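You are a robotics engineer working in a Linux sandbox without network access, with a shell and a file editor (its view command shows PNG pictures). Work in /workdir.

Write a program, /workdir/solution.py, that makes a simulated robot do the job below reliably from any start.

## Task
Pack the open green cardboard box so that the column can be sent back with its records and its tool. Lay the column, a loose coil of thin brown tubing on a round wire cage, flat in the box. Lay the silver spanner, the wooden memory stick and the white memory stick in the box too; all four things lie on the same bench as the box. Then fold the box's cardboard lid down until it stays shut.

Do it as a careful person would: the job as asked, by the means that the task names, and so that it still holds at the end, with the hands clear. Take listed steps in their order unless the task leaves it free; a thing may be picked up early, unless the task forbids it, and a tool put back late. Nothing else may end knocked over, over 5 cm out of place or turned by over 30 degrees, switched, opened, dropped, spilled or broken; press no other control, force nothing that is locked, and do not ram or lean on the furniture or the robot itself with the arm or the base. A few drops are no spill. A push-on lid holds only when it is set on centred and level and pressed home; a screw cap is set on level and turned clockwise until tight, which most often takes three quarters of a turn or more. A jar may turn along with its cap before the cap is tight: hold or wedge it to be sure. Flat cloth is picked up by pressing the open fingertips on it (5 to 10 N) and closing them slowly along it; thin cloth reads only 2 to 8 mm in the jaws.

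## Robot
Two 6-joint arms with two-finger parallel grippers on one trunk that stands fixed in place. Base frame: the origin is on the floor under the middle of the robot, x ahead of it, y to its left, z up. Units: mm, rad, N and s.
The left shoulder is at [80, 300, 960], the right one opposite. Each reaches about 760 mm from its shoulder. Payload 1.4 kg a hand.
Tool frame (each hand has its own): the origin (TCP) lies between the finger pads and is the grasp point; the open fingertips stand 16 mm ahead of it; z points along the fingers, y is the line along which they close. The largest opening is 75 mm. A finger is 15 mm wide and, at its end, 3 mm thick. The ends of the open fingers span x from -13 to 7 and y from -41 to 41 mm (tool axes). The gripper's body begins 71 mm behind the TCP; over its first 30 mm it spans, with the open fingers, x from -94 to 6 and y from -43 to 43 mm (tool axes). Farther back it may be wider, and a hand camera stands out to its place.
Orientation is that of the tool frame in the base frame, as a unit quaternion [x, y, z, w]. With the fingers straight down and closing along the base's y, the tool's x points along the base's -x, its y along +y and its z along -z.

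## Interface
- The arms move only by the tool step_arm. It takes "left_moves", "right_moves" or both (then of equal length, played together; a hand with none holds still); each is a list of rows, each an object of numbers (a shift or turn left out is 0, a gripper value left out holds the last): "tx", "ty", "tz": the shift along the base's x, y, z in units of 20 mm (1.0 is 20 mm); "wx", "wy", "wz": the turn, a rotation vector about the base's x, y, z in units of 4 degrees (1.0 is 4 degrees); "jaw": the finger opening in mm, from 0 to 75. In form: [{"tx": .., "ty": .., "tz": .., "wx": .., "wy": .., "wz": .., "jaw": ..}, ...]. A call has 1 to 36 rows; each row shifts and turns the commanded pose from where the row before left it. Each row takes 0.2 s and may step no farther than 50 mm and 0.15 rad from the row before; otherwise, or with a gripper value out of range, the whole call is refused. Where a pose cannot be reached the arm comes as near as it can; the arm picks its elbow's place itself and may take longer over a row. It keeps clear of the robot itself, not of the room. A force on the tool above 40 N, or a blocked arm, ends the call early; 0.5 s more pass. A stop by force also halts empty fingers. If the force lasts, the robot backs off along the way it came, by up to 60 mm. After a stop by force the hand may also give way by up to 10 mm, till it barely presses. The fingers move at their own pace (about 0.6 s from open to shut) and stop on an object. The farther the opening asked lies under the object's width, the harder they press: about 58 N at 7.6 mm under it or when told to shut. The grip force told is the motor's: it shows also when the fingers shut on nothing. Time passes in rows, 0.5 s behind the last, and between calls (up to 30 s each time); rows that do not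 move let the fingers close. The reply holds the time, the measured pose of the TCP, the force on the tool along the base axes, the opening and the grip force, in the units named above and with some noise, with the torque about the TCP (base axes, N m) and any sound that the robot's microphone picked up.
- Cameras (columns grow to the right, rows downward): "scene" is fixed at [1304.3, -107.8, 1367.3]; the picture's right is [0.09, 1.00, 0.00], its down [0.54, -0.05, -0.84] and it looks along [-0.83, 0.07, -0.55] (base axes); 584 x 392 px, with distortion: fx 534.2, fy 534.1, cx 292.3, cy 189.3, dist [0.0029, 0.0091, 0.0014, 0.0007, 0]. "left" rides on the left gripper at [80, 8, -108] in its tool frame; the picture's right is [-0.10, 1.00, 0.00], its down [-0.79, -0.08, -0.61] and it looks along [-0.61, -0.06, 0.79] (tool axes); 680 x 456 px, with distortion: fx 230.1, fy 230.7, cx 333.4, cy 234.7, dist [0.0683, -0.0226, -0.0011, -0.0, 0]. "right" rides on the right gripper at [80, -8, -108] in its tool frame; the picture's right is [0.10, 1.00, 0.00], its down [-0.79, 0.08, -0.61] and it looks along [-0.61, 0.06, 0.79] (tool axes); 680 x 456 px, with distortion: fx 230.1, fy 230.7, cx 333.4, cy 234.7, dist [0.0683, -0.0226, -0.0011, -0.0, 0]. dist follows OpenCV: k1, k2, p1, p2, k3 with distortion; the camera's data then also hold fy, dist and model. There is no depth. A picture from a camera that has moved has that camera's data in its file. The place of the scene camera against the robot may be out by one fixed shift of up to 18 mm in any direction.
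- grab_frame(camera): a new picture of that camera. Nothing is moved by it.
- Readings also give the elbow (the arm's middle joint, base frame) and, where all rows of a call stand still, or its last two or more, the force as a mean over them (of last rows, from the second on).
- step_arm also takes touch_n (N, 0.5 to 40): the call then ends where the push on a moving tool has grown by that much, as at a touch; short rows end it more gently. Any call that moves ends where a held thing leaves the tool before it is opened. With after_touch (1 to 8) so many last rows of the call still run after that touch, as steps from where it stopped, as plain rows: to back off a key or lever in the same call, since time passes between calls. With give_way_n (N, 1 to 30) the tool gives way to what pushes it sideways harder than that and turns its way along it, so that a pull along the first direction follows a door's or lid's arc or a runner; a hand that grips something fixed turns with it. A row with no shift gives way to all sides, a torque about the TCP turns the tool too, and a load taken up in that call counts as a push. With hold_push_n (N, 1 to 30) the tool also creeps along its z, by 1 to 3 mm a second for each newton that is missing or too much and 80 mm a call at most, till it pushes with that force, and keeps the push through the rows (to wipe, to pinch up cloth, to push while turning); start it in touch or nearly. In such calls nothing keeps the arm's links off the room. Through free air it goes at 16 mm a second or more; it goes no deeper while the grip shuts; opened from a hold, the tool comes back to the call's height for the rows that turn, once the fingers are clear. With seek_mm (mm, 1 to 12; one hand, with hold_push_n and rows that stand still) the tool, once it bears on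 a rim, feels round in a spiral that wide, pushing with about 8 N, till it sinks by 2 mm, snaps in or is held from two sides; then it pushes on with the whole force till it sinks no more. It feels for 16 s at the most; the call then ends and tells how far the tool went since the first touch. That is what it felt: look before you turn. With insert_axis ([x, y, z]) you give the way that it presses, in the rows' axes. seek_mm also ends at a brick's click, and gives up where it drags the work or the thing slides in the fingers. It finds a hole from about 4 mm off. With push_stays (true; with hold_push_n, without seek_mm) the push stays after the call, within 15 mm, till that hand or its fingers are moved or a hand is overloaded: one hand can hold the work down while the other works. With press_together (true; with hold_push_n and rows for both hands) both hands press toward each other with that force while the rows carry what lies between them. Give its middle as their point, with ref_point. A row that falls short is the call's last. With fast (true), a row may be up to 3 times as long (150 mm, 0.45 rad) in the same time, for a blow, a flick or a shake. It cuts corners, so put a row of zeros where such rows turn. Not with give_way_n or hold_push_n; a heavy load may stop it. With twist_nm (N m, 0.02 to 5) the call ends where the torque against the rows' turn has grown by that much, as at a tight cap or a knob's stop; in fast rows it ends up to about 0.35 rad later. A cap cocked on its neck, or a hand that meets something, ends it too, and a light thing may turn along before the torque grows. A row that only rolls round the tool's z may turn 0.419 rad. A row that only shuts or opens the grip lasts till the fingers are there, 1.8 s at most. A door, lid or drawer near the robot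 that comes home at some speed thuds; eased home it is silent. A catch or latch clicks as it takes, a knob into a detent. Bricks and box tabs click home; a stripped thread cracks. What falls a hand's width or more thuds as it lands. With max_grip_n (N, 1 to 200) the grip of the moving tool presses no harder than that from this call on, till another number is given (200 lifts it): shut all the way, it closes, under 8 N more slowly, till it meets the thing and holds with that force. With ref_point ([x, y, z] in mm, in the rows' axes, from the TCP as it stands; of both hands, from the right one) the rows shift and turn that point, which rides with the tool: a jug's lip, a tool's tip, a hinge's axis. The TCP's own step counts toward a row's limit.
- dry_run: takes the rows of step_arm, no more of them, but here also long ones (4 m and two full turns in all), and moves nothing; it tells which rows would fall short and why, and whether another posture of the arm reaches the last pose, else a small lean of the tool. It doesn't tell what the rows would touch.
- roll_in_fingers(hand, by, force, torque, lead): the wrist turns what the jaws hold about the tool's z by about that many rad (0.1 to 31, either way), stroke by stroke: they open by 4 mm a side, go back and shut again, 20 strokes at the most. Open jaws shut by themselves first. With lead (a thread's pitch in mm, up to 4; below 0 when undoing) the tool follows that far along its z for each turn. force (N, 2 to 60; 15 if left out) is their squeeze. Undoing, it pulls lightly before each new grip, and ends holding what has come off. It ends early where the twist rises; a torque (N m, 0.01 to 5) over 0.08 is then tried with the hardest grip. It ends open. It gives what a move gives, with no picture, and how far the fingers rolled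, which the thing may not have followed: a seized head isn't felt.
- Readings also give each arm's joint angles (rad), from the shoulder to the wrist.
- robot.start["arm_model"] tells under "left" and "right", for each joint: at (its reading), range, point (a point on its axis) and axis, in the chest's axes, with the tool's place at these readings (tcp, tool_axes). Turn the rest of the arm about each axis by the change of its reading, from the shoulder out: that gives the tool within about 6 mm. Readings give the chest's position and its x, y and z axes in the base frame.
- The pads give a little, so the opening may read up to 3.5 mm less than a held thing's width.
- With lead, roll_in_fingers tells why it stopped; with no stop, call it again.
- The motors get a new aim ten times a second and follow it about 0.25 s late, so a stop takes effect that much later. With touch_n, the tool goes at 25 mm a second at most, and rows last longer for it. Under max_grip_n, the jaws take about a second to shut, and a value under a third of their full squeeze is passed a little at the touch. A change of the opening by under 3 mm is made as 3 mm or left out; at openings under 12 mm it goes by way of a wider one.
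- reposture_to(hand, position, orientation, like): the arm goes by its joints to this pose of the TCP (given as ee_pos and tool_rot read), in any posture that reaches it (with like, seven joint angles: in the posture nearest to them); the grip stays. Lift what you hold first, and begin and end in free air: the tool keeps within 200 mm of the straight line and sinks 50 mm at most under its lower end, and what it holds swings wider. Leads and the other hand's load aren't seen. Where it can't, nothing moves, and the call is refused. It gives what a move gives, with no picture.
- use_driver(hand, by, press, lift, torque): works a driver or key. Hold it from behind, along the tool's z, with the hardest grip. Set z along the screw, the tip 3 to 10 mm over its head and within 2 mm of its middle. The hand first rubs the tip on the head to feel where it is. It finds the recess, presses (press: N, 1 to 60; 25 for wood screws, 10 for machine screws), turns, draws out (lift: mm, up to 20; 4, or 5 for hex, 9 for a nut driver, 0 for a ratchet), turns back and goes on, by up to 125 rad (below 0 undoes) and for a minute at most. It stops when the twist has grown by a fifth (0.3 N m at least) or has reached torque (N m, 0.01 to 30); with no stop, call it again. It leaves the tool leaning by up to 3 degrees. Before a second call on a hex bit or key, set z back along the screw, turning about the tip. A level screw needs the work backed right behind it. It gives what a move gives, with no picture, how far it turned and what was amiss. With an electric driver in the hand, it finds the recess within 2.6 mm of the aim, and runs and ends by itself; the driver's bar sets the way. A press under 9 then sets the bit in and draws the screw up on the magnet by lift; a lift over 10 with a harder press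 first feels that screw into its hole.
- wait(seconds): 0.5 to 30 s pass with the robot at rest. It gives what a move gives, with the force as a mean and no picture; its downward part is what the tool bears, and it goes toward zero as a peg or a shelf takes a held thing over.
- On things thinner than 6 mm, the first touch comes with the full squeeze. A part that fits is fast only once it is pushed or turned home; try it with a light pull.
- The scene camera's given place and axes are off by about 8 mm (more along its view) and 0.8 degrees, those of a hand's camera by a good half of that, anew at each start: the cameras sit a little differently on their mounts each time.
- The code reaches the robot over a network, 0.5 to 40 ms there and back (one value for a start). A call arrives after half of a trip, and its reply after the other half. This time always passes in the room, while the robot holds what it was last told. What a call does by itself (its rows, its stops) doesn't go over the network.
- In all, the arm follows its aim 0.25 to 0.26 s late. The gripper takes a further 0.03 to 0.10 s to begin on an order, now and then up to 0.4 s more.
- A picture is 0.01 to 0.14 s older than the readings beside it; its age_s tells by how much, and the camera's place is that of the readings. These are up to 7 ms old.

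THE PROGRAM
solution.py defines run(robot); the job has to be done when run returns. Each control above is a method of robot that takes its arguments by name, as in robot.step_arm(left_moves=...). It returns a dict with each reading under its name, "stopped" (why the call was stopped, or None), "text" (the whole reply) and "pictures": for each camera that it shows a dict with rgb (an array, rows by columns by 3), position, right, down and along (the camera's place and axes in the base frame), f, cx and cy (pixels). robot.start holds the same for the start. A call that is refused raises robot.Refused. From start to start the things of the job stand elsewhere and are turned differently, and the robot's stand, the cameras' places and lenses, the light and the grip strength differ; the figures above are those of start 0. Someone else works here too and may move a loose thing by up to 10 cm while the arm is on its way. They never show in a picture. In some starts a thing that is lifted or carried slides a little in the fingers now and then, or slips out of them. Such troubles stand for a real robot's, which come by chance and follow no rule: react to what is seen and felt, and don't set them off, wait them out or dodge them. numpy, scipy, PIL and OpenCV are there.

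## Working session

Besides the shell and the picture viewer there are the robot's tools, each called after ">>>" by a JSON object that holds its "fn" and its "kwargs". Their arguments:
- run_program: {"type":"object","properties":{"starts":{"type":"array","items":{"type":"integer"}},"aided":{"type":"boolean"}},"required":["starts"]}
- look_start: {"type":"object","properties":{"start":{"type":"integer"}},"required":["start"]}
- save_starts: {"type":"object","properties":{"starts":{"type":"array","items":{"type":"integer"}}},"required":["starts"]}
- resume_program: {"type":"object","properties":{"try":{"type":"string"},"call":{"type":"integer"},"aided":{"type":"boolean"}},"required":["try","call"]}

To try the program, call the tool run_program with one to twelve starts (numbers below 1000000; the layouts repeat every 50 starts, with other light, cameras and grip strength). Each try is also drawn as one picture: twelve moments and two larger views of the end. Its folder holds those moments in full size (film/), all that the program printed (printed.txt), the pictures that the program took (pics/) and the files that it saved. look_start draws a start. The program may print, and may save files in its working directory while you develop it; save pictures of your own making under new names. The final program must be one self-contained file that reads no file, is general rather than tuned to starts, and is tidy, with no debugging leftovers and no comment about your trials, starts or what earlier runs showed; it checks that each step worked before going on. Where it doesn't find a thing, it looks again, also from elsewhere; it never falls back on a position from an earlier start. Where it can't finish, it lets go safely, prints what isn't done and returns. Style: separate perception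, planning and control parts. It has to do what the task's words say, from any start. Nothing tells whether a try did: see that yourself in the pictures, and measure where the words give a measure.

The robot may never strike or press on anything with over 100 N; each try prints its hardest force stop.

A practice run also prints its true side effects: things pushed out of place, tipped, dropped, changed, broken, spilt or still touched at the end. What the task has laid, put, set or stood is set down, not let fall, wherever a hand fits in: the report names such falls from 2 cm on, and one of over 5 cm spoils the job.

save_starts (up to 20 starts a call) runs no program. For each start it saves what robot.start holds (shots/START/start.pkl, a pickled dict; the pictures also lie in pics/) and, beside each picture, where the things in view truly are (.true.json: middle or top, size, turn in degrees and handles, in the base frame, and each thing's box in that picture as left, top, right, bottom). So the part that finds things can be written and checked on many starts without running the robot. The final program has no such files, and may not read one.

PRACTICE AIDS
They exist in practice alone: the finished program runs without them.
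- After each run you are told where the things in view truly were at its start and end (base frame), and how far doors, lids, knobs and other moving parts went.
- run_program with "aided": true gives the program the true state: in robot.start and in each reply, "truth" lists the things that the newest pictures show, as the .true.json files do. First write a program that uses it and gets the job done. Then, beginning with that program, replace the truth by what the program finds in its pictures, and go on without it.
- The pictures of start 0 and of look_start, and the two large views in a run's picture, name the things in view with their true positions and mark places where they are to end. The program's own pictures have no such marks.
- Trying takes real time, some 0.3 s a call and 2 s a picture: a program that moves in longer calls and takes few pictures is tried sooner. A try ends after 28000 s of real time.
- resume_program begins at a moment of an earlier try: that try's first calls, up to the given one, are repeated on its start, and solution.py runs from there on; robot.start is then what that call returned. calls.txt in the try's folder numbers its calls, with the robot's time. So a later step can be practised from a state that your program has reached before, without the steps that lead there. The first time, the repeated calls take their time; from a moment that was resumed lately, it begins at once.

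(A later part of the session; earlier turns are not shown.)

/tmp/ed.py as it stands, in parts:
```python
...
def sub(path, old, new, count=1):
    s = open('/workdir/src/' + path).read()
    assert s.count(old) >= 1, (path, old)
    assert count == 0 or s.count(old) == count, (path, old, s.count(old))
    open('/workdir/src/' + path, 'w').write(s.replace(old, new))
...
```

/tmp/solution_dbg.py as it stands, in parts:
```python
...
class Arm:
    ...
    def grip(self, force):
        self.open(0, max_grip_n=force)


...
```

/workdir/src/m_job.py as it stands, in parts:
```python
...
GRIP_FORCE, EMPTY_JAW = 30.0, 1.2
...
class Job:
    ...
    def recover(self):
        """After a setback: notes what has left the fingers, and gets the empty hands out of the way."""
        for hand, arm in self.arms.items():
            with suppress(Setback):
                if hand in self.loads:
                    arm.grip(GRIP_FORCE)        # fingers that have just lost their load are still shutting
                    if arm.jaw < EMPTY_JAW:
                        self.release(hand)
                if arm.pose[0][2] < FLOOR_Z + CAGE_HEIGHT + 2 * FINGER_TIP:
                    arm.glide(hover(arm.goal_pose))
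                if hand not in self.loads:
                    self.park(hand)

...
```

```bash
cd /workdir; cp /tmp/solution_dbg.py solution.py; cat src/a_head.py; grep -n -A32 "^class Kind" src/b_geom.py; grep -n "GRIP_FORCE" src/*.py
```

```text
"""Pack the column, the spanner and both memory sticks into the green box and shut its lid.

Parts: geometry (arms, box), perception, planning, control, and the job itself.
Lengths are in mm and angles in rad; poses are (position, rotation matrix) in the base frame.
"""
from contextlib import suppress
from copy import copy
from dataclasses import astuple, dataclass, replace
from functools import partial

import cv2
import numpy as np
from scipy import ndimage
from scipy.optimize import least_squares
from scipy.spatial.distance import cdist
from scipy.spatial.transform import Rotation

201:class Kind:
202-    name: str
203-    size: tuple                         # length, width, height
204-    grip_width: float                   # its width and its height where the fingers take it
205-    grip_height: float
206-    opening: float                      # the opening with which they come to it
207-    grip_at: float = 0.0                # the middle of the stretch that can be gripped, along the thing
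208-    grip_range: float = 0.0
209-
210-
211-COLUMN = Kind("column", (168.0, 168.0, CAGE_HEIGHT), 20.0, CAGE_HEIGHT, 52.0)
212-SPANNER = Kind("spanner", (141.0, 23.0, 7.0), 10.0, 4.0, 38.0, 0.0, 30.0)
213-WOODEN_STICK = Kind("wooden memory stick", (64.0, 21.0, 10.0), 21.0, 10.0, 44.0, -4.0, 10.0)
214-WHITE_STICK = Kind("white memory stick", (45.0, 19.0, 8.0), 19.0, 8.0, 42.0, -4.0, 4.0)
215-KINDS = (COLUMN, SPANNER, WOODEN_STICK, WHITE_STICK)
216-
217-
218-@dataclass
219-class Thing:
220-    """A thing lying flat; x runs along it: toward a stick's plug, toward the column's tag."""
221-    kind: Kind
222-    centre: np.ndarray
223-    yaw: float = 0.0
224-    likeness: float = 0.0               # how plainly it was seen
225-
226-    @property
227-    def frame(self):
228-        return self.centre, turn(2, self.yaw)
229-
230-    @property
231-    def ground(self):
232-        return self.centre[2] - self.kind.size[2] / 2
233-
src/m_job.py:6:GRIP_FORCE, EMPTY_JAW = 30.0, 1.2
src/m_job.py:227:                    arm.grip(GRIP_FORCE)        # fingers that have just lost their load are still shutting
src/m_job.py:313:        arm.grip(GRIP_FORCE)
src/m_job.py:366:            arm.grip(GRIP_FORCE)
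```

```bash
cd /workdir; cp -r src src_040; python - <<'E'
import sys; sys.path.insert(0,'/workdir/dev')
from ed import *
sub('b_geom.py', """    grip_range: float = 0.0

""", """    grip_range: float = 0.0
    grip_force: float = 30.0

""")
sub('b_geom.py', """38.0, 0.0, 30.0)""", """38.0, 0.0, 30.0, 70.0)     # its thin edges need a hard grip""")
sub('m_job.py', "GRIP_FORCE, EMPTY_JAW = 30.0, 1.2", "WALL_GRIP_FORCE, EMPTY_JAW = 30.0, 1.2")
sub('m_job.py', """                if hand in self.loads:
                    arm.grip(GRIP_FORCE)        # fingers that have just lost their load are still shutting
""", """                if hand in self.loads:          # fingers that have just lost their load are still shutting
                    arm.grip(self.loads[hand].kind.grip_force)
""")
sub('m_job.py', """        arm.grip(GRIP_FORCE)
        if arm.jaw""", """        arm.grip(kind.grip_force)
        if arm.jaw""")
sub('m_job.py', "            arm.grip(GRIP_FORCE)\n", "            arm.grip(WALL_GRIP_FORCE)\n")
E
grep -n "GRIP_FORCE\|grip_force" src/*.py; dev/build.sh; python dev/lint.py; dev/build.sh dev/dbg.py
```

```text
src/b_geom.py:209:    grip_force: float = 30.0
src/m_job.py:6:WALL_GRIP_FORCE, EMPTY_JAW = 30.0, 1.2
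src/m_job.py:227:                    arm.grip(self.loads[hand].kind.grip_force)
src/m_job.py:313:        arm.grip(kind.grip_force)
src/m_job.py:366:            arm.grip(WALL_GRIP_FORCE)
used once: []
2331 lines; longest 120
```

>>> {"fn": "run_program", "kwargs": {"starts": [185,182,186,179,139,303,107,235,232,236,229,239], "aided": true}}

```text
start 185: the program ran to its end; ended at 299 s after 217 calls; force stops 0; side effects: none; picture: runs/043_start185/film.png
truly, at the start (base frame, mm): capillary column middle [556.0, 350.0, 767.0], turned -123.0 degrees; column box top [568.0, -3.0, 753.0], turned 2.0 degrees; wooden memory stick middle [401.0, -183.0, 755.0], turned -10.0 degrees; white memory stick middle [400.0, -309.0, 754.0], turned -23.0 degrees; 10 mm spanner middle [534.0, -255.0, 753.0], turned -96.0 degrees; column box lid middle [565.0, 86.0, 955.0], turned to 79.9 degrees (shut 0.0, open 100.0); column box middle [568.0, -3.0, 799.0], turned 2.0 degrees; headspace cap middle [805.0, -260.0, 821.0], turned -90.0 degrees; headspace cap middle [805.0, -364.0, 821.0], turned -90.0 degrees; headspace cap middle [813.0, -312.0, 821.0], turned -90.0 degrees; headspace vial middle [805.0, -260.0, 787.0], turned -90.0 degrees; headspace vial middle [805.0, -364.0, 787.0], turned -90.0 degrees; headspace vial middle [813.0, -312.0, 787.0], turned -90.0 degrees; vial cap middle [804.0, -200.0, 782.0], turned -90.0 degrees
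truly, at the end (base frame, mm): white memory stick middle [461.0, -42.0, 758.0], turned -89.0 degrees; column box lid middle [568.0, -2.0, 849.0], turned to -0.0 degrees (shut 0.0, open 100.0)
truly, parts that move: column box lid turns from 0 (shut) to 100 (open) degrees: 79.9 at the start, -0 to 97.3 on the way, -0 at the end
The box is packed and shut.

start 182: the program ran to its end; ended at 441 s after 297 calls; force stops 0; side effects: none; picture: runs/043_start182/film.png
truly, at the start (base frame, mm): capillary column middle [479.0, 383.0, 767.0], turned -20.0 degrees; column box top [588.0, 25.0, 753.0], turned 20.0 degrees; wooden memory stick middle [392.0, -172.0, 755.0], turned 178.0 degrees; white memory stick middle [569.0, -394.0, 754.0], turned -156.0 degrees; 10 mm spanner middle [473.0, -273.0, 753.0], turned -144.0 degrees; column box lid middle [558.0, 108.0, 955.0], turned to 79.9 degrees (shut 0.0, open 100.0); column box middle [588.0, 25.0, 799.0], turned 20.0 degrees; headspace cap middle [805.0, -260.0, 821.0], turned -90.0 degrees; headspace cap middle [805.0, -364.0, 821.0], turned -90.0 degrees; headspace cap middle [813.0, -312.0, 821.0], turned -90.0 degrees; headspace vial middle [805.0, -260.0, 787.0], turned -90.0 degrees; headspace vial middle [805.0, -364.0, 787.0], turned -90.0 degrees; headspace vial middle [813.0, -312.0, 787.0], turned -90.0 degrees; vial cap middle [804.0, -200.0, 782.0], turned -90.0 degrees; vial cap middle [804.0, -143.0, 782.0], turned -90.0 degrees
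truly, at the end (base frame, mm): column box lid middle [589.0, 25.0, 849.0], turned to -0.0 degrees (shut 0.0, open 100.0)
truly, parts that move: column box lid turns from 0 (shut) to 100 (open) degrees: 79.9 at the start, -0 to 95.7 on the way, -0 at the end; vortex switch turns from -10 (shut) to 10 (open) degrees: -10 at the start, -10 to -10 on the way, -10 at the end
Setback: the fingers have missed the spanner
The box is packed and shut.

start 186: the program ran to its end; ended at 439 s after 292 calls; force stops 0; side effects: none; picture: runs/043_start186/film.png
truly, at the start (base frame, mm): capillary column middle [664.0, 383.0, 767.0], turned -16.0 degrees; column box top [616.0, 44.0, 753.0], turned 87.0 degrees; wooden memory stick middle [636.0, -196.0, 755.0], turned 146.0 degrees; white memory stick middle [549.0, -328.0, 754.0], turned 46.0 degrees; 10 mm spanner middle [677.0, -350.0, 753.0], turned 163.0 degrees; column box lid middle [527.0, 49.0, 955.0], turned to 79.9 degrees (shut 0.0, open 100.0); column box middle [616.0, 44.0, 799.0], turned 87.0 degrees
truly, at the end (base frame, mm): capillary column middle [608.0, 89.0, 771.0], turned -145.0 degrees; column box lid middle [614.0, 45.0, 849.0], turned to -0.0 degrees (shut 0.0, open 100.0)
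truly, parts that move: column box lid turns from 0 (shut) to 100 (open) degrees: 79.9 at the start, -0 to 99.1 on the way, -0 at the end; vortex switch turns from -10 (shut) to 10 (open) degrees: -10 at the start, -10 to -10 on the way, -10 at the end
The box is packed and shut.

start 179: the program ran to its end; ended at 277 s after 206 calls; force stops 0; side effects: none; picture: runs/043_start179/film.png
truly, at the start (base frame, mm): capillary column middle [532.0, 287.0, 767.0], turned -92.0 degrees; column box top [515.0, -10.0, 753.0], turned -36.0 degrees; wooden memory stick middle [518.0, -237.0, 755.0], turned 132.0 degrees; white memory stick middle [461.0, -363.0, 754.0], turned 134.0 degrees; 10 mm spanner middle [591.0, -347.0, 753.0], turned -13.0 degrees; column box lid middle [567.0, 62.0, 955.0], turned to 79.9 degrees (shut 0.0, open 100.0); column box middle [515.0, -10.0, 799.0], turned -36.0 degrees; headspace cap middle [805.0, -260.0, 821.0], turned -90.0 degrees; headspace cap middle [805.0, -364.0, 821.0], turned -90.0 degrees; headspace cap middle [813.0, -312.0, 821.0], turned -90.0 degrees; headspace vial middle [805.0, -260.0, 787.0], turned -90.0 degrees; headspace vial middle [805.0, -364.0, 787.0], turned -90.0 degrees; headspace vial middle [813.0, -312.0, 787.0], turned -90.0 degrees; vial cap middle [804.0, -200.0, 782.0], turned -90.0 degrees; vial cap middle [804.0, -143.0, 782.0], turned -90.0 degrees
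truly, at the end (base frame, mm): capillary column middle [565.0, -29.0, 771.0], turned -98.0 degrees; column box top [514.0, -10.0, 753.0], turned -36.0 degrees; wooden memory stick middle [568.0, -40.0, 759.0], turned 81.0 degrees; column box lid middle [514.0, -10.0, 849.0], turned to -0.0 degrees (shut 0.0, open 100.0)
truly, parts that move: column box lid turns from 0 (shut) to 100 (open) degrees: 79.9 at the start, -0 to 79.9 on the way, -0 at the end
The box is packed and shut.

start 139: the program ran to its end; ended at 311 s after 233 calls; force stops 0; side effects: none; picture: runs/043_start139/film.png
truly, at the start (base frame, mm): capillary column middle [453.0, 250.0, 767.0], turned 58.0 degrees; column box top [504.0, -53.0, 753.0], turned 13.0 degrees; wooden memory stick middle [405.0, -287.0, 755.0], turned -60.0 degrees; white memory stick middle [559.0, -348.0, 754.0], turned 89.0 degrees; 10 mm spanner middle [493.0, -405.0, 753.0], turned -6.0 degrees; column box lid middle [483.0, 33.0, 955.0], turned to 79.9 degrees (shut 0.0, open 100.0); column box middle [504.0, -53.0, 799.0], turned 13.0 degrees; headspace cap middle [805.0, -310.0, 821.0], turned -90.0 degrees; headspace cap middle [813.0, -362.0, 821.0], turned -90.0 degrees; headspace vial middle [805.0, -414.0, 787.0], turned -90.0 degrees
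truly, at the end (base frame, mm): column box lid middle [503.0, -50.0, 849.0], turned to -0.0 degrees (shut 0.0, open 100.0)
truly, parts that move: column box lid turns from 0 (shut) to 100 (open) degrees: 79.9 at the start, -0 to 79.9 on the way, -0 at the end; vortex switch turns from -10 (shut) to 10 (open) degrees: -10 at the start, -10 to -10 on the way, -10 at the end
Setback: the right arm was stopped in row 1 (right hand): the held thing left the tool; the commanded pose is now the measured one
The box is packed and shut.

start 303: the program ran to its end; ended at 295 s after 216 calls; force stops 0; side effects: none; picture: runs/043_start303/film.png
truly, at the start (base frame, mm): capillary column middle [441.0, 377.0, 767.0], turned -100.0 degrees; column box top [508.0, 13.0, 753.0], turned -120.0 degrees; wooden memory stick middle [557.0, -227.0, 755.0], turned -156.0 degrees; white memory stick middle [489.0, -310.0, 754.0], turned 34.0 degrees; 10 mm spanner middle [603.0, -422.0, 753.0], turned 16.0 degrees; column box lid middle [585.0, -31.0, 955.0], turned to 79.9 degrees (shut 0.0, open 100.0); column box middle [508.0, 13.0, 799.0], turned -120.0 degrees; headspace cap middle [805.0, -260.0, 821.0], turned -90.0 degrees; headspace cap middle [805.0, -364.0, 821.0], turned -90.0 degrees; headspace cap middle [813.0, -312.0, 821.0], turned -90.0 degrees; headspace vial middle [805.0, -260.0, 787.0], turned -90.0 degrees; headspace vial middle [805.0, -364.0, 787.0], turned -90.0 degrees; headspace vial middle [813.0, -312.0, 787.0], turned -90.0 degrees; vial cap middle [804.0, -200.0, 782.0], turned -90.0 degrees; vial cap middle [804.0, -143.0, 782.0], turned -90.0 degrees
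truly, at the end (base frame, mm): capillary column middle [525.0, 46.0, 771.0], turned -140.0 degrees; column box lid middle [512.0, 13.0, 849.0], turned to -0.0 degrees (shut 0.0, open 100.0)
truly, parts that move: column box lid turns from 0 (shut) to 100 (open) degrees: 79.9 at the start, -0 to 79.9 on the way, -0 at the end; vortex switch turns from -10 (shut) to 10 (open) degrees: -10 at the start, -10 to -10 on the way, -10 at the end
The box is packed and shut.

start 107: the program ran to its end; ended at 499 s after 328 calls; force stops 0; side effects: none; picture: runs/043_start107/film.png
truly, at the start (base frame, mm): capillary column middle [704.0, 359.0, 767.0], turned 147.0 degrees; column box top [550.0, -2.0, 753.0], turned 89.0 degrees; wooden memory stick middle [647.0, -239.0, 755.0], turned 7.0 degrees; white memory stick middle [575.0, -393.0, 754.0], turned -113.0 degrees; 10 mm spanner middle [695.0, -399.0, 753.0], turned 105.0 degrees; column box lid middle [461.0, 0.0, 955.0], turned to 79.9 degrees (shut 0.0, open 100.0); column box middle [550.0, -2.0, 799.0], turned 89.0 degrees
truly, at the end (base frame, mm): capillary column middle [544.0, 52.0, 771.0], turned 43.0 degrees; column box top [549.0, 0.0, 753.0], turned 88.0 degrees; wooden memory stick middle [563.0, 75.0, 759.0], turned -15.0 degrees; 10 mm spanner middle [565.0, -75.0, 757.0], turned -9.0 degrees; column box lid middle [549.0, 0.0, 849.0], turned to -0.0 degrees (shut 0.0, open 100.0)
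truly, parts that move: column box lid turns from 0 (shut) to 100 (open) degrees: 79.9 at the start, -0 to 98.4 on the way, -0 at the end; vortex switch turns from -10 (shut) to 10 (open) degrees: -10 at the start, -10 to -10 on the way, -10 at the end
Setback: the right arm is held up
The box is packed and shut.

start 235: the program ran to its end; ended at 339 s after 235 calls; force stops 0; side effects: none; picture: runs/043_start235/film.png
truly, at the start (base frame, mm): capillary column middle [556.0, 350.0, 767.0], turned -123.0 degrees; column box top [568.0, -3.0, 753.0], turned 2.0 degrees; wooden memory stick middle [401.0, -183.0, 755.0], turned -10.0 degrees; white memory stick middle [400.0, -309.0, 754.0], turned -23.0 degrees; 10 mm spanner middle [534.0, -255.0, 753.0], turned -96.0 degrees; column box lid middle [565.0, 86.0, 955.0], turned to 79.9 degrees (shut 0.0, open 100.0); column box middle [568.0, -3.0, 799.0], turned 2.0 degrees; headspace cap middle [805.0, -260.0, 821.0], turned -90.0 degrees; headspace cap middle [813.0, -312.0, 821.0], turned -90.0 degrees; headspace vial middle [805.0, -260.0, 787.0], turned -90.0 degrees; vial cap middle [804.0, -200.0, 782.0], turned -90.0 degrees; vial cap middle [804.0, -143.0, 782.0], turned -90.0 degrees
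truly, at the end (base frame, mm): white memory stick middle [454.0, -44.0, 758.0], turned -87.0 degrees; column box lid middle [568.0, -4.0, 849.0], turned to -0.0 degrees (shut 0.0, open 100.0)
truly, parts that move: column box lid turns from 0 (shut) to 100 (open) degrees: 79.9 at the start, -0 to 93.5 on the way, -0 at the end
The box is packed and shut.

start 232: the program ran to its end; ended at 519 s after 344 calls; force stops 0; side effects: column box was pushed out of place; picture: runs/043_start232/film.png
truly, at the start (base frame, mm): capillary column middle [479.0, 383.0, 767.0], turned -20.0 degrees; column box top [588.0, 25.0, 753.0], turned 20.0 degrees; wooden memory stick middle [392.0, -172.0, 755.0], turned 178.0 degrees; white memory stick middle [569.0, -394.0, 754.0], turned -156.0 degrees; 10 mm spanner middle [473.0, -273.0, 753.0], turned -144.0 degrees; column box lid middle [558.0, 108.0, 955.0], turned to 79.9 degrees (shut 0.0, open 100.0); column box middle [588.0, 25.0, 799.0], turned 20.0 degrees; headspace cap middle [805.0, -260.0, 821.0], turned -90.0 degrees; headspace cap middle [805.0, -364.0, 821.0], turned -90.0 degrees; headspace cap middle [813.0, -312.0, 821.0], turned -90.0 degrees; headspace vial middle [805.0, -260.0, 787.0], turned -90.0 degrees; headspace vial middle [805.0, -364.0, 787.0], turned -90.0 degrees; headspace vial middle [813.0, -312.0, 787.0], turned -90.0 degrees; vial cap middle [804.0, -200.0, 782.0], turned -90.0 degrees; vial cap middle [804.0, -143.0, 782.0], turned -90.0 degrees
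truly, at the end (base frame, mm): capillary column middle [591.0, 86.0, 771.0], turned -71.0 degrees; column box top [562.0, 72.0, 753.0], turned 10.0 degrees; wooden memory stick middle [592.0, 78.0, 759.0], turned -56.0 degrees; white memory stick middle [548.0, -412.0, 754.0], turned -173.0 degrees; 10 mm spanner middle [491.0, 41.0, 757.0], turned -81.0 degrees; column box lid middle [541.0, 192.0, 956.0], turned to 97.3 degrees (shut 0.0, open 100.0)
truly, parts that move: column box lid turns from 0 (shut) to 100 (open) degrees: 79.9 at the start, 79.2 to 97.3 on the way, 97.3 at the end; vortex switch turns from -10 (shut) to 10 (open) degrees: -10 at the start, -10 to -10 on the way, -10 at the end
Setback: the fingers have missed the white memory stick
Setback: a place is out of the right arm's reach
Setback: the right arm is held up
Setback: the fingers have missed the white memory stick
Setback: the right arm is held up
Setback: the right arm is held up
Setback: the right arm has fallen short
Setback: the right arm is held up
Not finished, as the right arm is held up: the white memory stick is not in the box; the lid is not shut

start 236: the program ran to its end; ended at 456 s after 293 calls; force stops 0; side effects: none; picture: runs/043_start236/film.png
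truly, at the start (base frame, mm): capillary column middle [664.0, 383.0, 767.0], turned -16.0 degrees; column box top [616.0, 44.0, 753.0], turned 87.0 degrees; wooden memory stick middle [636.0, -196.0, 755.0], turned 146.0 degrees; white memory stick middle [549.0, -328.0, 754.0], turned 46.0 degrees; 10 mm spanner middle [677.0, -350.0, 753.0], turned 163.0 degrees; column box lid middle [527.0, 49.0, 955.0], turned to 79.9 degrees (shut 0.0, open 100.0); column box middle [616.0, 44.0, 799.0], turned 87.0 degrees
truly, at the end (base frame, mm): capillary column middle [611.0, 89.0, 771.0], turned -140.0 degrees; column box lid middle [615.0, 43.0, 849.0], turned to -0.0 degrees (shut 0.0, open 100.0)
truly, parts that move: column box lid turns from 0 (shut) to 100 (open) degrees: 79.9 at the start, -0 to 100 on the way, -0 at the end; vortex switch turns from -10 (shut) to 10 (open) degrees: -10 at the start, -10 to -10 on the way, -10 at the end
The box is packed and shut.

start 229: the program ran to its end; ended at 278 s after 203 calls; force stops 0; side effects: none; picture: runs/043_start229/film.png
truly, at the start (base frame, mm): capillary column middle [532.0, 287.0, 767.0], turned -92.0 degrees; column box top [515.0, -10.0, 753.0], turned -36.0 degrees; wooden memory stick middle [518.0, -237.0, 755.0], turned 132.0 degrees; white memory stick middle [461.0, -363.0, 754.0], turned 134.0 degrees; 10 mm spanner middle [591.0, -347.0, 753.0], turned -13.0 degrees; column box lid middle [567.0, 62.0, 955.0], turned to 79.9 degrees (shut 0.0, open 100.0); column box middle [515.0, -10.0, 799.0], turned -36.0 degrees; headspace cap middle [805.0, -260.0, 821.0], turned -90.0 degrees; headspace cap middle [805.0, -364.0, 821.0], turned -90.0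 degrees; headspace cap middle [813.0, -312.0, 821.0], turned -90.0 degrees; headspace vial middle [805.0, -260.0, 787.0], turned -90.0 degrees; headspace vial middle [805.0, -364.0, 787.0], turned -90.0 degrees; headspace vial middle [813.0, -312.0, 787.0], turned -90.0 degrees; vial cap middle [804.0, -200.0, 782.0], turned -90.0 degrees; vial cap middle [804.0, -143.0, 782.0], turned -90.0 degrees
truly, at the end (base frame, mm): capillary column middle [571.0, -32.0, 771.0], turned -97.0 degrees; column box top [515.0, -10.0, 753.0], turned -36.0 degrees; wooden memory stick middle [570.0, -42.0, 759.0], turned 81.0 degrees; white memory stick middle [439.0, -36.0, 758.0], turned 144.0 degrees; column box lid middle [515.0, -10.0, 849.0], turned to -0.0 degrees (shut 0.0, open 100.0)
truly, parts that move: column box lid turns from 0 (shut) to 100 (open) degrees: 79.9 at the start, -0 to 79.9 on the way, -0 at the end; vortex switch turns from -10 (shut) to 10 (open) degrees: -10 at the start, -10 to -10 on the way, -10 at the end
The box is packed and shut.

start 239: the program ran to its end; ended at 263 s after 199 calls; force stops 0; side effects: none; picture: runs/043_start239/film.png
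truly, at the start (base frame, mm): capillary column middle [453.0, 250.0, 767.0], turned 58.0 degrees; column box top [504.0, -53.0, 753.0], turned 13.0 degrees; wooden memory stick middle [405.0, -287.0, 755.0], turned -60.0 degrees; white memory stick middle [559.0, -348.0, 754.0], turned 89.0 degrees; 10 mm spanner middle [493.0, -405.0, 753.0], turned -6.0 degrees; column box lid middle [483.0, 33.0, 955.0], turned to 79.9 degrees (shut 0.0, open 100.0); column box middle [504.0, -53.0, 799.0], turned 13.0 degrees; headspace cap middle [805.0, -310.0, 821.0], turned -90.0 degrees; headspace vial middle [805.0, -310.0, 787.0], turned -90.0 degrees; vial cap middle [804.0, -250.0, 782.0], turned -90.0 degrees; headspace cap middle [813.0, -362.0, 821.0], turned -90.0 degrees; headspace cap middle [805.0, -414.0, 821.0], turned -90.0 degrees; headspace vial middle [813.0, -362.0, 787.0], turned -90.0 degrees; vial cap middle [804.0, -193.0, 782.0], turned -90.0 degrees; headspace vial middle [805.0, -414.0, 787.0], turned -90.0 degrees; vial cap middle [804.0, -150.0, 782.0], turned -90.0 degrees
truly, at the end (base frame, mm): column box lid middle [502.0, -49.0, 849.0], turned to -0.0 degrees (shut 0.0, open 100.0)
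truly, parts that move: column box lid turns from 0 (shut) to 100 (open) degrees: 79.9 at the start, -0 to 79.9 on the way, -0 at the end; vortex switch turns from -10 (shut) to 10 (open) degrees: -10 at the start, -10 to -10 on the way, -10 at the end
The box is packed and shut.
```

```bash
cd /workdir/runs/043_start232; grep -n "pack white" trace.txt | head -1; awk '/pack white/{f=1} f' trace.txt | cut -c1-200 | head -170
```

```text
136:[  256 c166 p53] pack white memory stick
[  256 c166 p53] pack white memory stick
[  256 c168 p55]    fit left ok  n86 0.91 s1 err [-0.9 -3.3 -0.6  0.4] off [-0.2  0.9 -0.3 -1.6 -0.3  1.5] doubt 1.5
[  256 c169 p56]    fit right ok  n73 0.96 s1 err [-0.9 -3.2 -0.7  0.4] off [ 0.3 -0.3 -0.8 -5.5  2.1  0.9] doubt 2.4
[  256 c169 p56]    spot white memory stick ['s', 'l', 'r'] 0.71 [ 566.  -400.4] err [ 2.9 -3.2] yaw -1
[  256 c169 p56]    plan_stage right None 7
[  256 c169 p56] pick right white memory stick None
[  256 c169 p56]    plan_transfer 4+4 grasp [-63.1  15.5   3.4] 0.58 lay [-110.3  -26.1] [-13.6   8.9   7.4]
[  268 c171 p56]    travel left p [338.9 450.8 972.1] miss [-1.1  0.8  2.1] F [5.4, 3.7, 2.0] jaw 74.9 clear 107 12s
[  273 c172 p56]    travel right p [ 541.9 -410.5  828.2] miss [-7.   1.5 -4.4] F [-4.8, 0.8, 0.2] jaw 74.9 clear 49 5s
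[  273 c174 p58]    fit right BAD n0 0.00 s0 err [-1.  -3.2 -0.6  0.1] off [ 0.3 -0.3 -0.8 -5.5  2.1  0.9] doubt 2.1
[  273 c174 p58]    spot white memory stick ['r'] 0.55 [ 541.  -385.1] err [-22.5  12.1] yaw -3
[  273 c174 p58]    plan_transfer 2+2 grasp [-68.8   6.3   2.3] 0.40 lay [-110.7  -20. ] [-14.6   1.6  10.2]
[  276 c175 p58]    travel right p [ 537.6 -380.3  803.1] miss [-1.3  1.5 -3.9] F [-14.4, 2.8, 0.2] jaw 42.1 clear 33 3s
[  276 c177 p60]    fit right BAD n0 0.00 s0 err [-0.9 -3.1 -0.6  0.1] off [ 0.3 -0.3 -0.8 -5.5  2.1  0.9] doubt 2.0
[  276 c177 p60]    is_there [-0. -0. -0.]
[  279 c180 p60]    settle right p [ 540.3 -382.6  775.5] miss [0.9 0.  1.4] F [-1.4, -0.1, 1.2] jaw 42.1
[  282 c183 p60]    touch_down right p [ 539.8 -382.9  770.6] miss [ 0.5 -0.1 13.5] F [-1.4, 0.8, 6.1] jaw 42.1
[  284 c184 p60]    open right p [ 530.8 -384.6  769.1] miss [-8.4 -1.7 13. ] F [-4.1, 0.5, 7.2] jaw 0.0
[  284 c184 p60]    grip right p [ 530.8 -384.6  769.1] miss [-8.4 -1.7 13. ] F [-4.1, 0.5, 7.2] jaw 0.0
[  284 c184 p60] SETBACK the fingers have missed the white memory stick
[  284 c184 p60] recover
[  292 c188 p60]    travel right p [ 344.4 -450.1  971.7] miss [ 4.4 -0.2  1.2] F [7.6, -2.9, 2.5] jaw 74.9 clear 100 5s
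[  292 c188 p60] pack white memory stick
[  292 c190 p62]    fit left ok  n96 0.96 s4 err [-1.  -3.1 -0.7  0.4] off [-0.1  0.8 -0.4 -1.5 -0.1  1.5] doubt 2.0
[  292 c191 p63]    fit right ok  n103 0.90 s1 err [-1.1 -3.2 -0.7  0.5] off [ 0.3 -0.4 -0.7 -5.6  2.1  0.8] doubt 2.2
[  292 c191 p63]    spot white memory stick ['s', 'l', 'r'] 0.73 [ 565.3 -401.5] err [ 3.4 -1.4] yaw -4
[  292 c191 p63]    plan_stage right None 6
[  292 c191 p63] pick right white memory stick None
[  292 c191 p63]    plan_transfer 1+5 grasp [-68.   15.9   2.9] -0.04 lay [-110.4  -16.1] [-12.2  10.9  11.1]
[  300 c192 p63]    BIGMISS right p [ 532.7 -416.7  832.5] miss [-9.9 -0.  -2.4] F [-4.3, 0.3, 0.4] jaw 74.9
[  300 c192 p63]    travel right p [ 532.7 -416.7  832.5] miss [-9.9 -0.  -2.4] F [-4.3, 0.3, 0.4] jaw 74.9 clear 48 8s
[  300 c194 p65]    fit right BAD n0 0.00 s0 err [-1.  -3.2 -0.7  0.1] off [ 0.3 -0.4 -0.7 -5.6  2.1  0.8] doubt 2.1
[  300 c194 p65]    spot white memory stick ['r'] 0.54 [ 536.7 -387.9] err [-25.5  12.2] yaw 1
[  300 c194 p65]    plan_transfer 0+3 grasp [-65.7  10.5   0.5] 0.10 lay [-110.1  -25.7] [-14.1   5.8   9.1]
[  304 c195 p65]    travel right p [ 535.6 -381.2  812.9] miss [1.9 0.7 5.4] F [-8.2, 0.5, -0.2] jaw 45.0 clear 43 3s
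[  304 c197 p67]    fit right BAD n0 0.00 s0 err [-0.9 -3.1 -0.6  0.1] off [ 0.3 -0.4 -0.7 -5.6  2.1  0.8] doubt 2.0
[  304 c197 p67]    is_there None
[  305 c198 p67]    travel right p [ 534.1 -391.5  825.2] miss [-0.3  2.2 -5.1] F [6.2, -0.8, -0.3] jaw 74.6 clear 48 2s
[  305 c200 p69]    fit right BAD n0 0.00 s0 err [-0.9 -3.1 -0.6  0.1] off [ 0.3 -0.4 -0.7 -5.6  2.1  0.8] doubt 2.0
[  305 c200 p69]    spot white memory stick ['r'] 0.76 [ 558.4 -399.7] err [-4.   0.4] yaw -4
[  305 c200 p69]    plan_transfer 1+4 grasp [-65.7  13.2   2.5] -0.12 lay [-110.8  -27.9] [-14.    8.8   8.6]
[  309 c201 p69]    travel right p [ 559.1 -392.3  806.3] miss [ 4.9 -0.3 -1.6] F [8.2, -1.1, -0.1] jaw 42.1 clear 35 4s
[  309 c203 p71]    fit right BAD n0 0.00 s0 err [-0.9 -3.1 -0.6  0.1] off [ 0.3 -0.4 -0.7 -5.6  2.1  0.8] doubt 2.1
[  309 c203 p71]    is_there [18.6 -5.7 -0. ]
[  309 c203 p71] SETBACK a place is out of the right arm's reach
[  309 c203 p71] recover
[  312 c206 p71]    BIGMISS right p [ 546.3 -389.8  837.9] miss [-6.6  0.4 -8.3] F [6.9, -0.2, 1.6] jaw 42.1
[  317 c207 p71] SETBACK the right arm was stopped in row 16 (right hand): the arm was blocked; the commanded pose is now the measured one
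[  317 c207 p71] pack white memory stick
[  317 c209 p73]    fit left ok  n97 0.96 s1 err [-0.9 -3.1 -0.7  0.3] off [-0.1  0.7 -0.4 -1.5 -0.   1.4] doubt 1.9
[  317 c210 p74]    fit right BAD n0 0.00 s0 err [-0.9 -3.1 -0.7  0.3] off [ 0.3 -0.4 -0.7 -5.6  2.1  0.8] doubt 2.4
[  317 c210 p74]    spot white memory stick ['s', 'l', 'r'] 0.00 None 
[  322 c211 p74]    travel right p [ 504.3 -351.8  838.4] miss [ 5.8 -4.6  5.3] F [-8.1, -0.3, 1.3] jaw 74.9 clear 60 5s
[  322 c213 p76]    fit right ok  n34 1.00 s0 err [-0.8 -3.1 -0.7  0.1] off [ 0.3 -0.4 -0.7 -5.6  2.1  0.8] doubt 2.1
[  322 c213 p76]    spot white memory stick ['r'] 0.76 [ 568.3 -402. ] err [ 6.  -1.9] yaw -1
[  322 c213 p76]    plan_stage right None 11
[  322 c213 p76] swing_lid 1.710422666954443
[  322 c213 p76]    plan_swing 2 [0.36, 0.46, 13.9, -2.67, 0.01, 0.01, 15.03, 0.47, 14.08, -2.7, -0.0, -0.0, 14.75]
[  322 c213 p76]    plan_swing 2 [0.75, 0.54, 12.71, -2.98, -0.05, -0.03, 16.3, 0.53, 25.15, -3.31, -0.04, 0.01, 16.08]
[  331 c214 p76]    travel right p [ 340.8 -447.8  970.4] miss [0.6 1.9 0.2] F [3.6, -0.9, -2.0] jaw 74.9 clear 100 9s
[  335 c215 p76]    travel left p [ 402.5  158.6 1023.5] miss [-0.1  0.4 -0.7] F [3.5, -1.3, 2.9] jaw 15.1 clear 29 4s
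[  335 c217 p78]    fit left ok  n69 0.83 s2 err [-0.6 -3.  -0.6  0.2] off [-0.1  0.6 -0.3 -1.6  0.   1.5] doubt 1.7
[  337 c218 p78]    travel left p [ 404.8  139.3 1037.9] miss [-1.6  2.1 -4.6] F [0.6, -0.3, -1.1] jaw 15.1 clear 21 2s
[  343 c224 p78]    settle left p [ 465.5  182.8 1019.4] miss [ 0.9 -0.6  0.8] F [2.5, -1.1, 1.1] jaw 15.1
[  347 c229 p79] pick right white memory stick None
[  347 c229 p79]    plan_transfer 3+5 grasp [-63.8  18.1   2.2] 0.57 lay [-110.6  -27.9] [-14.1  11.6   7.5]
[  352 c230 p79]    travel left p [339.2 448.7 967.3] miss [-0.8 -1.3 -2.5] F [-4.9, -2.9, -2.8] jaw 74.6 clear 105 5s
[  357 c231 p79]    travel right p [ 552.6 -415.9  828.8] miss [-3.5 -1.3 -5.7] F [8.1, -1.5, -0.6] jaw 74.9 clear 40 4s
[  357 c233 p81]    fit right BAD n0 0.00 s0 err [-0.7 -2.9 -0.6  0. ] off [ 0.3 -0.4 -0.7 -5.6  2.1  0.8] doubt 2.3
[  357 c233 p81]    spot white memory stick ['r'] 0.42 [ 511.5 -368.2] err [-51.2  31.7] yaw -173
[  357 c233 p81]    plan_transfer 0+1 grasp [-57.9   8.7   0. ] -0.02 lay [-111.   -31.5] [165.5   0.1  -5.1]
[  360 c234 p81]    BIGMISS right p [ 525.4 -373.5  827.3] miss [13.1 -4.  18.8] F [-10.3, 1.5, -1.5] jaw 49.9
[  360 c234 p81]    travel right p [ 525.4 -373.5  827.3] miss [13.1 -4.  18.8] F [-10.3, 1.5, -1.5] jaw 49.9 clear 57 4s
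[  360 c236 p83]    fit right BAD n0 0.00 s0 err [-0.8 -2.9 -0.6  0. ] off [ 0.3 -0.4 -0.7 -5.6  2.1  0.8] doubt 2.0
[  360 c236 p83]    is_there None
[  363 c238 p83] SETBACK the right arm is held up
[  363 c238 p83] recover
[  367 c239 p83]    BIGMISS right p [ 346.1 -453.2  978.2] miss [ 6.2 -3.3  7.3] F [7.0, -2.1, 1.9] jaw 74.6
[  367 c239 p83]    travel right p [ 346.1 -453.2  978.2] miss [ 6.2 -3.3  7.3] F [7.0, -2.1, 1.9] jaw 74.6 clear 100 4s
[  367 c239 p83] pack white memory stick
[  367 c241 p85]    fit left ok  n85 0.91 s1 err [-0.8 -2.9 -0.6  0.1] off [-0.1  0.6 -0.3 -1.6  0.1  1.4] doubt 1.8
[  367 c242 p86]    fit right ok  n112 0.95 s0 err [-0.9 -3.  -0.7  0.1] off [ 0.3 -0.5 -0.6 -5.6  2.2  0.8] doubt 2.3
[  367 c242 p86]    spot white memory stick ['s', 'l', 'r'] 0.74 [ 565.1 -401.7] err [ 2.8 -1.7] yaw -3
[  367 c242 p86]    plan_stage right None 7
[  367 c242 p86] pick right white memory stick None
[  367 c242 p86]    plan_transfer 3+5 grasp [98.1 -0.2 -3.3] 0.21 lay [-111.1  -19.1] [-180.     6.4  -14.8]
[  374 c243 p86]    travel right p [ 574.5 -367.6  833. ] miss [-4.7 -2.1 -3.9] F [7.0, -2.3, 1.2] jaw 74.6 clear 46 8s
[  374 c245 p88]    fit right BAD n0 0.00 s0 err [-0.8 -2.9 -0.6  0. ] off [ 0.3 -0.5 -0.6 -5.6  2.2  0.8] doubt 2.0
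[  374 c245 p88]    spot white memory stick ['r'] 0.44 [ 536.4 -411.3] err [-26.  -11.4] yaw -0
[  374 c245 p88]    plan_transfer 0+3 grasp [-67.    7.4   2. ] 0.07 lay [-111.   -13.3] [-12.6   3.3  13.2]
[  383 c246 p88]    travel right p [ 541.  -406.3  807.4] miss [ 7.5 -0.2 -0.1] F [4.5, -0.6, -0.2] jaw 41.6 clear 37 9s
[  383 c248 p90]    fit right BAD n0 0.00 s0 err [-0.8 -2.9 -0.6 -0. ] off [ 0.3 -0.5 -0.6 -5.6  2.2  0.8] doubt 2.1
[  383 c248 p90]    is_there [ 0. -0. -0.]
[  385 c250 p90]    BIGMISS right p [ 542.2 -410.1  812.9] miss [ 8.8 -3.5 15.7] F [-12.8, 4.3, -0.8] jaw 41.6
[  386 c251 p90]    BIGMISS right p [ 540.9 -409.9  784.1] miss [ 6.9 -2.6  9.5] F [-11.3, 3.3, 1.7] jaw 41.6
[  387 c252 p90]    BIGMISS right p [ 541.9 -410.1  784.3] miss [ 7.9 -2.8  9.7] F [-4.7, 0.9, 0.3] jaw 41.6
[  388 c253 p90]    BIGMISS right p [ 543.7 -410.4  785.4] miss [ 9.8 -3.1 10.6] F [-1.3, -0.6, 0.9] jaw 41.6
[  388 c254 p90]    BIGMISS right p [ 542.7 -409.1  784.2] miss [ 8.7 -1.9  9.5] F [-10.3, 2.2, 0.3] jaw 41.6
[  389 c255 p90]    BIGMISS right p [ 542.9 -408.7  785.1] miss [ 8.9 -1.5 10.4] F [8.6, -2.0, -0.6] jaw 41.6
[  389 c255 p90]    settle right p [ 542.9 -408.7  785.1] miss [ 8.9 -1.5 10.4] F [8.6, -2.0, -0.6] jaw 41.6
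[  392 c258 p90]    touch_down right p [ 544.  -409.9  776.6] miss [10.  -2.5 18.7] F [-5.5, 1.3, 3.1] jaw 41.6
[  394 c259 p90]    open right p [ 550.4 -408.7  777.9] miss [16.4 -1.3 19.2] F [-4.2, 1.0, 3.8] jaw 0.0
[  394 c259 p90]    grip right p [ 550.4 -408.7  777.9] miss [16.4 -1.3 19.2] F [-4.2, 1.0, 3.8] jaw 0.0
[  394 c259 p90] SETBACK the fingers have missed the white memory stick
[  394 c259 p90] recover
[  395 c260 p90]    BIGMISS right p [ 543.9 -407.7  780.6] miss [10.1 -0.5 11.6] F [4.7, -1.7, -1.2] jaw 0.0
[  396 c261 p90]    BIGMISS right p [ 545.8 -409.3  806.3] miss [12.6 -2.8 14. ] F [6.6, -1.5, -1.5] jaw 0.0
[  397 c262 p90]    BIGMISS right p [ 545.3 -409.3  814.7] miss [12.2 -2.9 16.7] F [6.9, -1.4, -1.6] jaw 0.0
[  402 c263 p90]    travel right p [ 342.9 -450.5  975.3] miss [ 3.1 -0.5  3.9] F [2.5, -0.1, -1.8] jaw 74.6 clear 100 5s
[  402 c263 p90] pack white memory stick
[  402 c265 p92]    fit left ok  n86 0.92 s0 err [-0.8 -2.9 -0.6  0.1] off [-0.1  0.6 -0.3 -1.6  0.1  1.4] doubt 1.8
[  402 c266 p93]    fit right BAD n27 0.29 s71 err [-0.8 -2.9 -0.6  0.1] off [ 0.3 -0.5 -0.6 -5.7  2.2  0.8] doubt 2.3
[  402 c266 p93]    spot white memory stick ['s', 'l', 'r'] 0.36 [ 554.1 -407.1] err [ 3.7 -1.4] yaw 7
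[  406 c267 p93]    BIGMISS right p [ 536.5 -381.4  860.5] miss [ 5.7 -2.9  9.1] F [-0.2, -1.3, 1.8] jaw 74.6
[  406 c267 p93]    travel right p [ 536.5 -381.4  860.5] miss [ 5.7 -2.9  9.1] F [-0.2, -1.3, 1.8] jaw 74.6 clear 77 4s
[  406 c269 p95]    fit right ok  n57 0.98 s0 err [-0.7 -2.8 -0.6 -0. ] off [ 0.3 -0.5 -0.6 -5.7  2.1  0.8] doubt 2.0
[  406 c269 p95]    spot white memory stick ['r'] 0.74 [ 556.5 -406.2] err [ 6.  -0.6] yaw -6
[  406 c269 p95]    plan_stage right None 5
[  406 c269 p95] pick right white memory stick None
[  406 c269 p95]    plan_transfer 1+5 grasp [-69.4  14.5   1.8] -0.16 lay [-110.4  -22. ] [-14.   10.3  10.3]
[  416 c270 p95]    travel right p [ 537.8 -421.4  834. ] miss [-1.4  0.3 -0.8] F [-3.7, 0.3, 0.8] jaw 74.6 clear 39 10s
[  416 c272 p97]    fit right BAD n0 0.00 s0 err [-0.7 -2.7 -0.6 -0. ] off [ 0.3 -0.5 -0.6 -5.7  2.1  0.8] doubt 2.2
[  416 c272 p97]    spot white memory stick ['r'] 0.46 [ 511.5 -386.6] err [-39.  19.] yaw 2
[  416 c272 p97]    plan_transfer 0+2 grasp [-62.9   4.8   1. ] 0.02 lay [-110.9  -18.4] [-13.7   1.5  11.9]
[  421 c274 p97] SETBACK the right arm is held up
[  421 c274 p97] recover
[  425 c275 p97]    BIGMISS right p [ 334.6 -448.3  961.2] miss [-5.7  1.6 -8.8] F [0.4, 0.1, -1.0] jaw 74.6
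[  425 c275 p97]    travel right p [ 334.6 -448.3  961.2] miss [-5.7  1.6 -8.8] F [0.4, 0.1, -1.0] jaw 74.6 clear 100 4s
[  425 c275 p97] pack white memory stick
[  425 c277 p99]    fit left ok  n86 0.91 s0 err [-0.7 -2.8 -0.6  0. ] off [-0.1  0.5 -0.3 -1.6  0.2  1.3] doubt 1.8
[  425 c278 p100]    fit right ok  n93 0.99 s8 err [-0.4 -2.8 -0.6  0.1] off [ 0.3 -0.4 -0.6 -5.2  2.2  0.6] doubt 2.3
[  425 c278 p100]    spot white memory stick ['s', 'l', 'r'] 0.50 [ 559.2 -406. ] err [ 7.9 -0.3] yaw 7
[  430 c279 p100]    travel right p [ 501.6 -375.3  836.6] miss [ 0.3 -0.2 -3.6] F [4.0, -0.7, -0.1] jaw 74.6 clear 53 5s
[  430 c281 p102]    fit right ok  n48 0.91 s1 err [-0.4 -2.7 -0.6  0. ] off [ 0.2 -0.5 -0.6 -5.3  2.1  0.6] doubt 2.1
[  430 c281 p102]    spot white memory stick ['r'] 0.79 [ 556.  -407.4] err [ 5.  -1.8] yaw -5
[  430 c281 p102]    plan_stage right None 5
[  430 c281 p102] pick right white memory stick None
[  430 c281 p102]    plan_transfer 2+5 grasp [97.6 -5.5 -0.9] 0.18 lay [-111.2  -18.9] [166.3   8.7 -13.5]
[  435 c282 p102]    travel right p [ 558.4 -382.5  824. ] miss [-7.5  1.2 -5. ] F [-3.8, -0.4, 1.8] jaw 74.6 clear 52 5s
[  435 c284 p104]    fit right BAD n2 0.40 s17 err [-0.4 -2.7 -0.6 -0.1] off [ 0.2 -0.5 -0.6 -5.3  2.1  0.6] doubt 2.1
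[  435 c284 p104]    spot white memory stick ['r'] 0.74 [ 537.2 -411.4] err [-13.7  -5.9] yaw 0
[  435 c284 p104]    plan_transfer 3+2 grasp [95.8  2.8 -0.4] 0.17 lay [-110.8  -22. ] [166.5   3.4  -9.4]
[  439 c285 p104]    travel right p [ 531.7 -406.8  801.2] miss [-4.1  1.7 -5.3] F [-12.5, 1.7, 0.1] jaw 46.0 clear 32 4s
[  439 c287 p106]    fit right BAD n18 0.56 s5 err [-0.5 -2.7 -0.6 -0.1] off [ 0.2 -0.5 -0.6 -5.3  2.1  0.6] doubt 2.1
[  439 c287 p106]    is_there [20.9  1.6 -0. ]
[  440 c288 p106]    BIGMISS right p [ 538.4 -403.9  795.6] miss [ -6.3   0.6 -10.5] F [-0.4, -0.7, 0.5] jaw 46.0
[  441 c289 p106]    BIGMISS right p [ 547.2 -398.9  795.5] miss [ -6.4   1.4 -10.7] F [5.1, -1.3, 1.8] jaw 46.0
[  442 c290 p106]    BIGMISS right p [ 546.5 -398.3  781.8] miss [ -7.2   1.8 -13.3] F [-1.6, -0.3, 2.0] jaw 46.0
[  446 c295 p106]    settle right p [ 545.5 -399.2  768.8] miss [-8.1  0.6 -4.2] F [-2.7, 1.0, 4.2] jaw 46.0
[  449 c298 p106]    touch_down right p [ 543.2 -399.1  768.4] miss [-10.1   0.6  12.3] F [0.9, -0.1, 11.7] jaw 46.0
[  451 c299 p106]    open right p [ 542.6 -400.   768.4] miss [-10.7  -0.3  12.5] F [0.4, 0.4, 11.0] jaw 18.2
[  451 c299 p106]    grip right p [ 542.6 -400.   768.4] miss [-10.7  -0.3  12.5] F [0.4, 0.4, 11.0] jaw 18.2
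[  452 c300 p106]    BIGMISS right p [ 544.9 -400.1  768.6] miss [-8.7 -0.1 -8.8] F [-1.0, 0.5, 0.4] jaw 18.2
[  453 c301 p106]    BIGMISS right p [ 545.  -397.7  785. ] miss [ -8.8   2.6 -20.6] F [5.3, 0.2, -1.3] jaw 18.2
[  453 c301 p106] lay right
[  453 c302 p107]    plan_lay [-110.8  -22. ] [166.5   3.4  -9.4]
[  460 c304 p107] SETBACK the right arm is held up
[  460 c304 p107] recover
[  461 c305 p107]    open right p [525.2 -13.8 861.4] miss [10.1  5.6 13. ] F [10.4, 5.0, -0.1] jaw 17.9
[  461 c305 p107]    grip right p [525.2 -13.8 861.4] miss [10.1  5.6 13. ] F [10.4, 5.0, -0.1] jaw 17.9
[  466 c306 p107] SHORT ['right hand out of reach, approached as far as the arm can: row 19 (row 19: joint 4 at its end (1 is at the shoulder); short by 23.0 mm and 0.105 rad)']
[  466 c306 p107] SETBACK the right arm has fallen short
[  466 c306 p107] recover
[  467 c307 p107]    open right p [ 553.7 -330.6  814.2] miss [-2.  -0.  -2.7] F [7.1, -0.7, -2.3] jaw 17.9
[  467 c307 p107]    grip right p [ 553.7 -330.6  814.2] miss [-2.  -0.  -2.7] F [7.1, -0.7, -2.3] jaw 17.9
[  467 c307 p107] SETBACK a place is out of the right arm's reach
[  470 c309 p107] SETBACK the right arm is held up
[  470 c309 p107] recover
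[  470 c310 p107]    open right p [ 578.9 -401.3  858.4] miss [-1.4  0.   4.7] F [-12.8, 2.6, -1.1] jaw 17.9
[  470 c310 p107]    grip right p [ 578.9 -401.3  858.4] miss [-1.4  0.   4.7] F [-12.8, 2.6, -1.1] jaw 17.9
```

View /workdir/runs/043_start232/film.png

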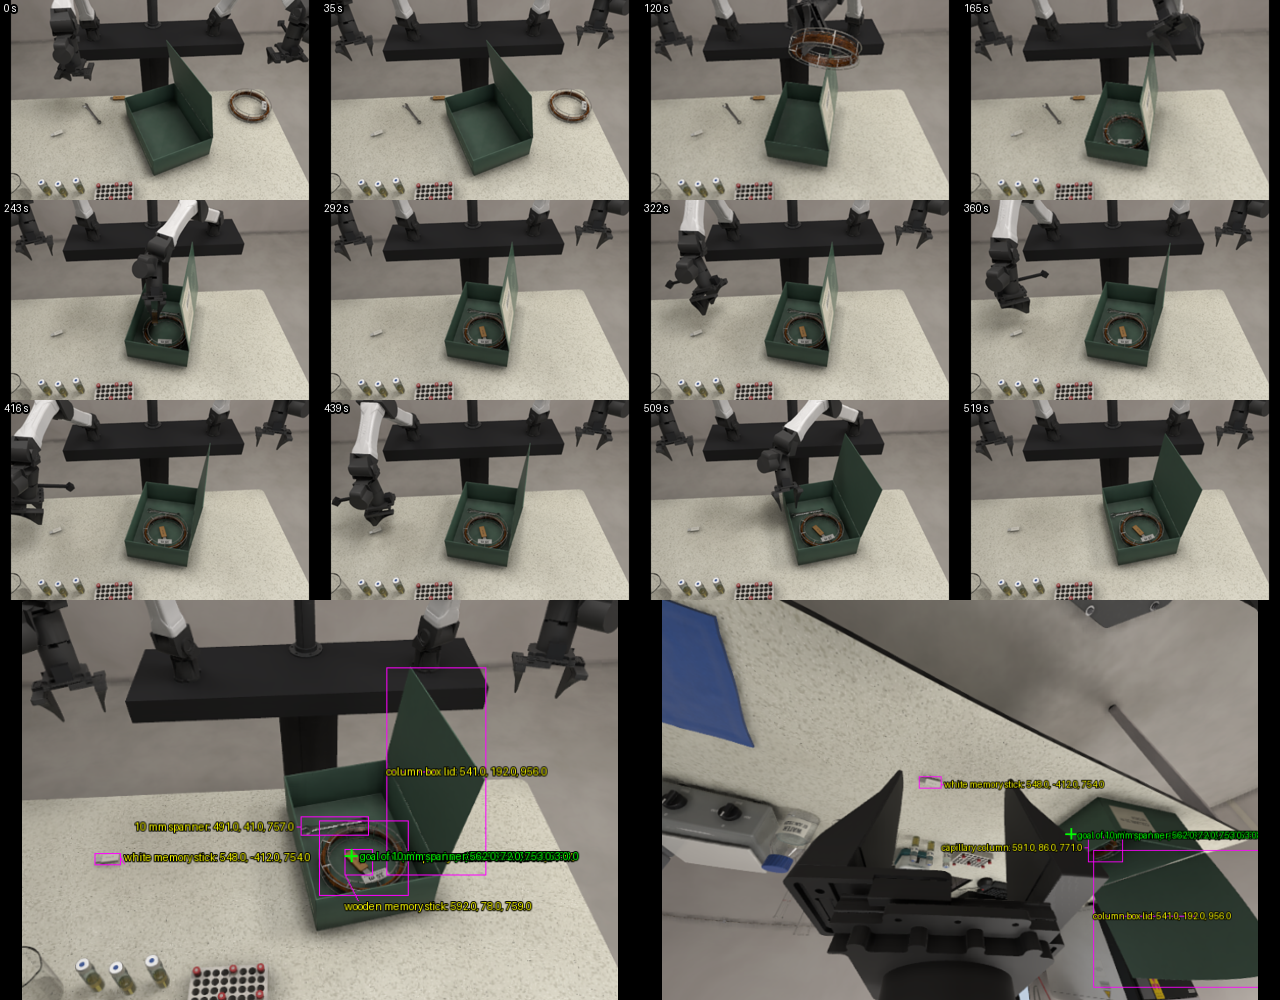

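```bash
cd /workdir; cp solution.py /tmp/solution_dbg.py; cat > solution.py <<'E'
import time
def run(robot):
    def show(r): print(r['t'], r['right_ee_pos'], r['right_ft_force'], r['right_joint angles'], r['right_gripper_width'], r.get('stopped'))
    show(robot.start)
    for k in range(14):
        r = robot.grab_frame(camera='right') if 0 else robot.wait(seconds=0.5 + 0.07 * (k % 3)); show(r)
    print(r['text'])
    r = robot.grab_frame(camera='right'); print(r.keys(), r['text'], {k: v for k, v in r['pictures']['right'].items() if k != 'rgb'})
E
```

```text
(no output)
```

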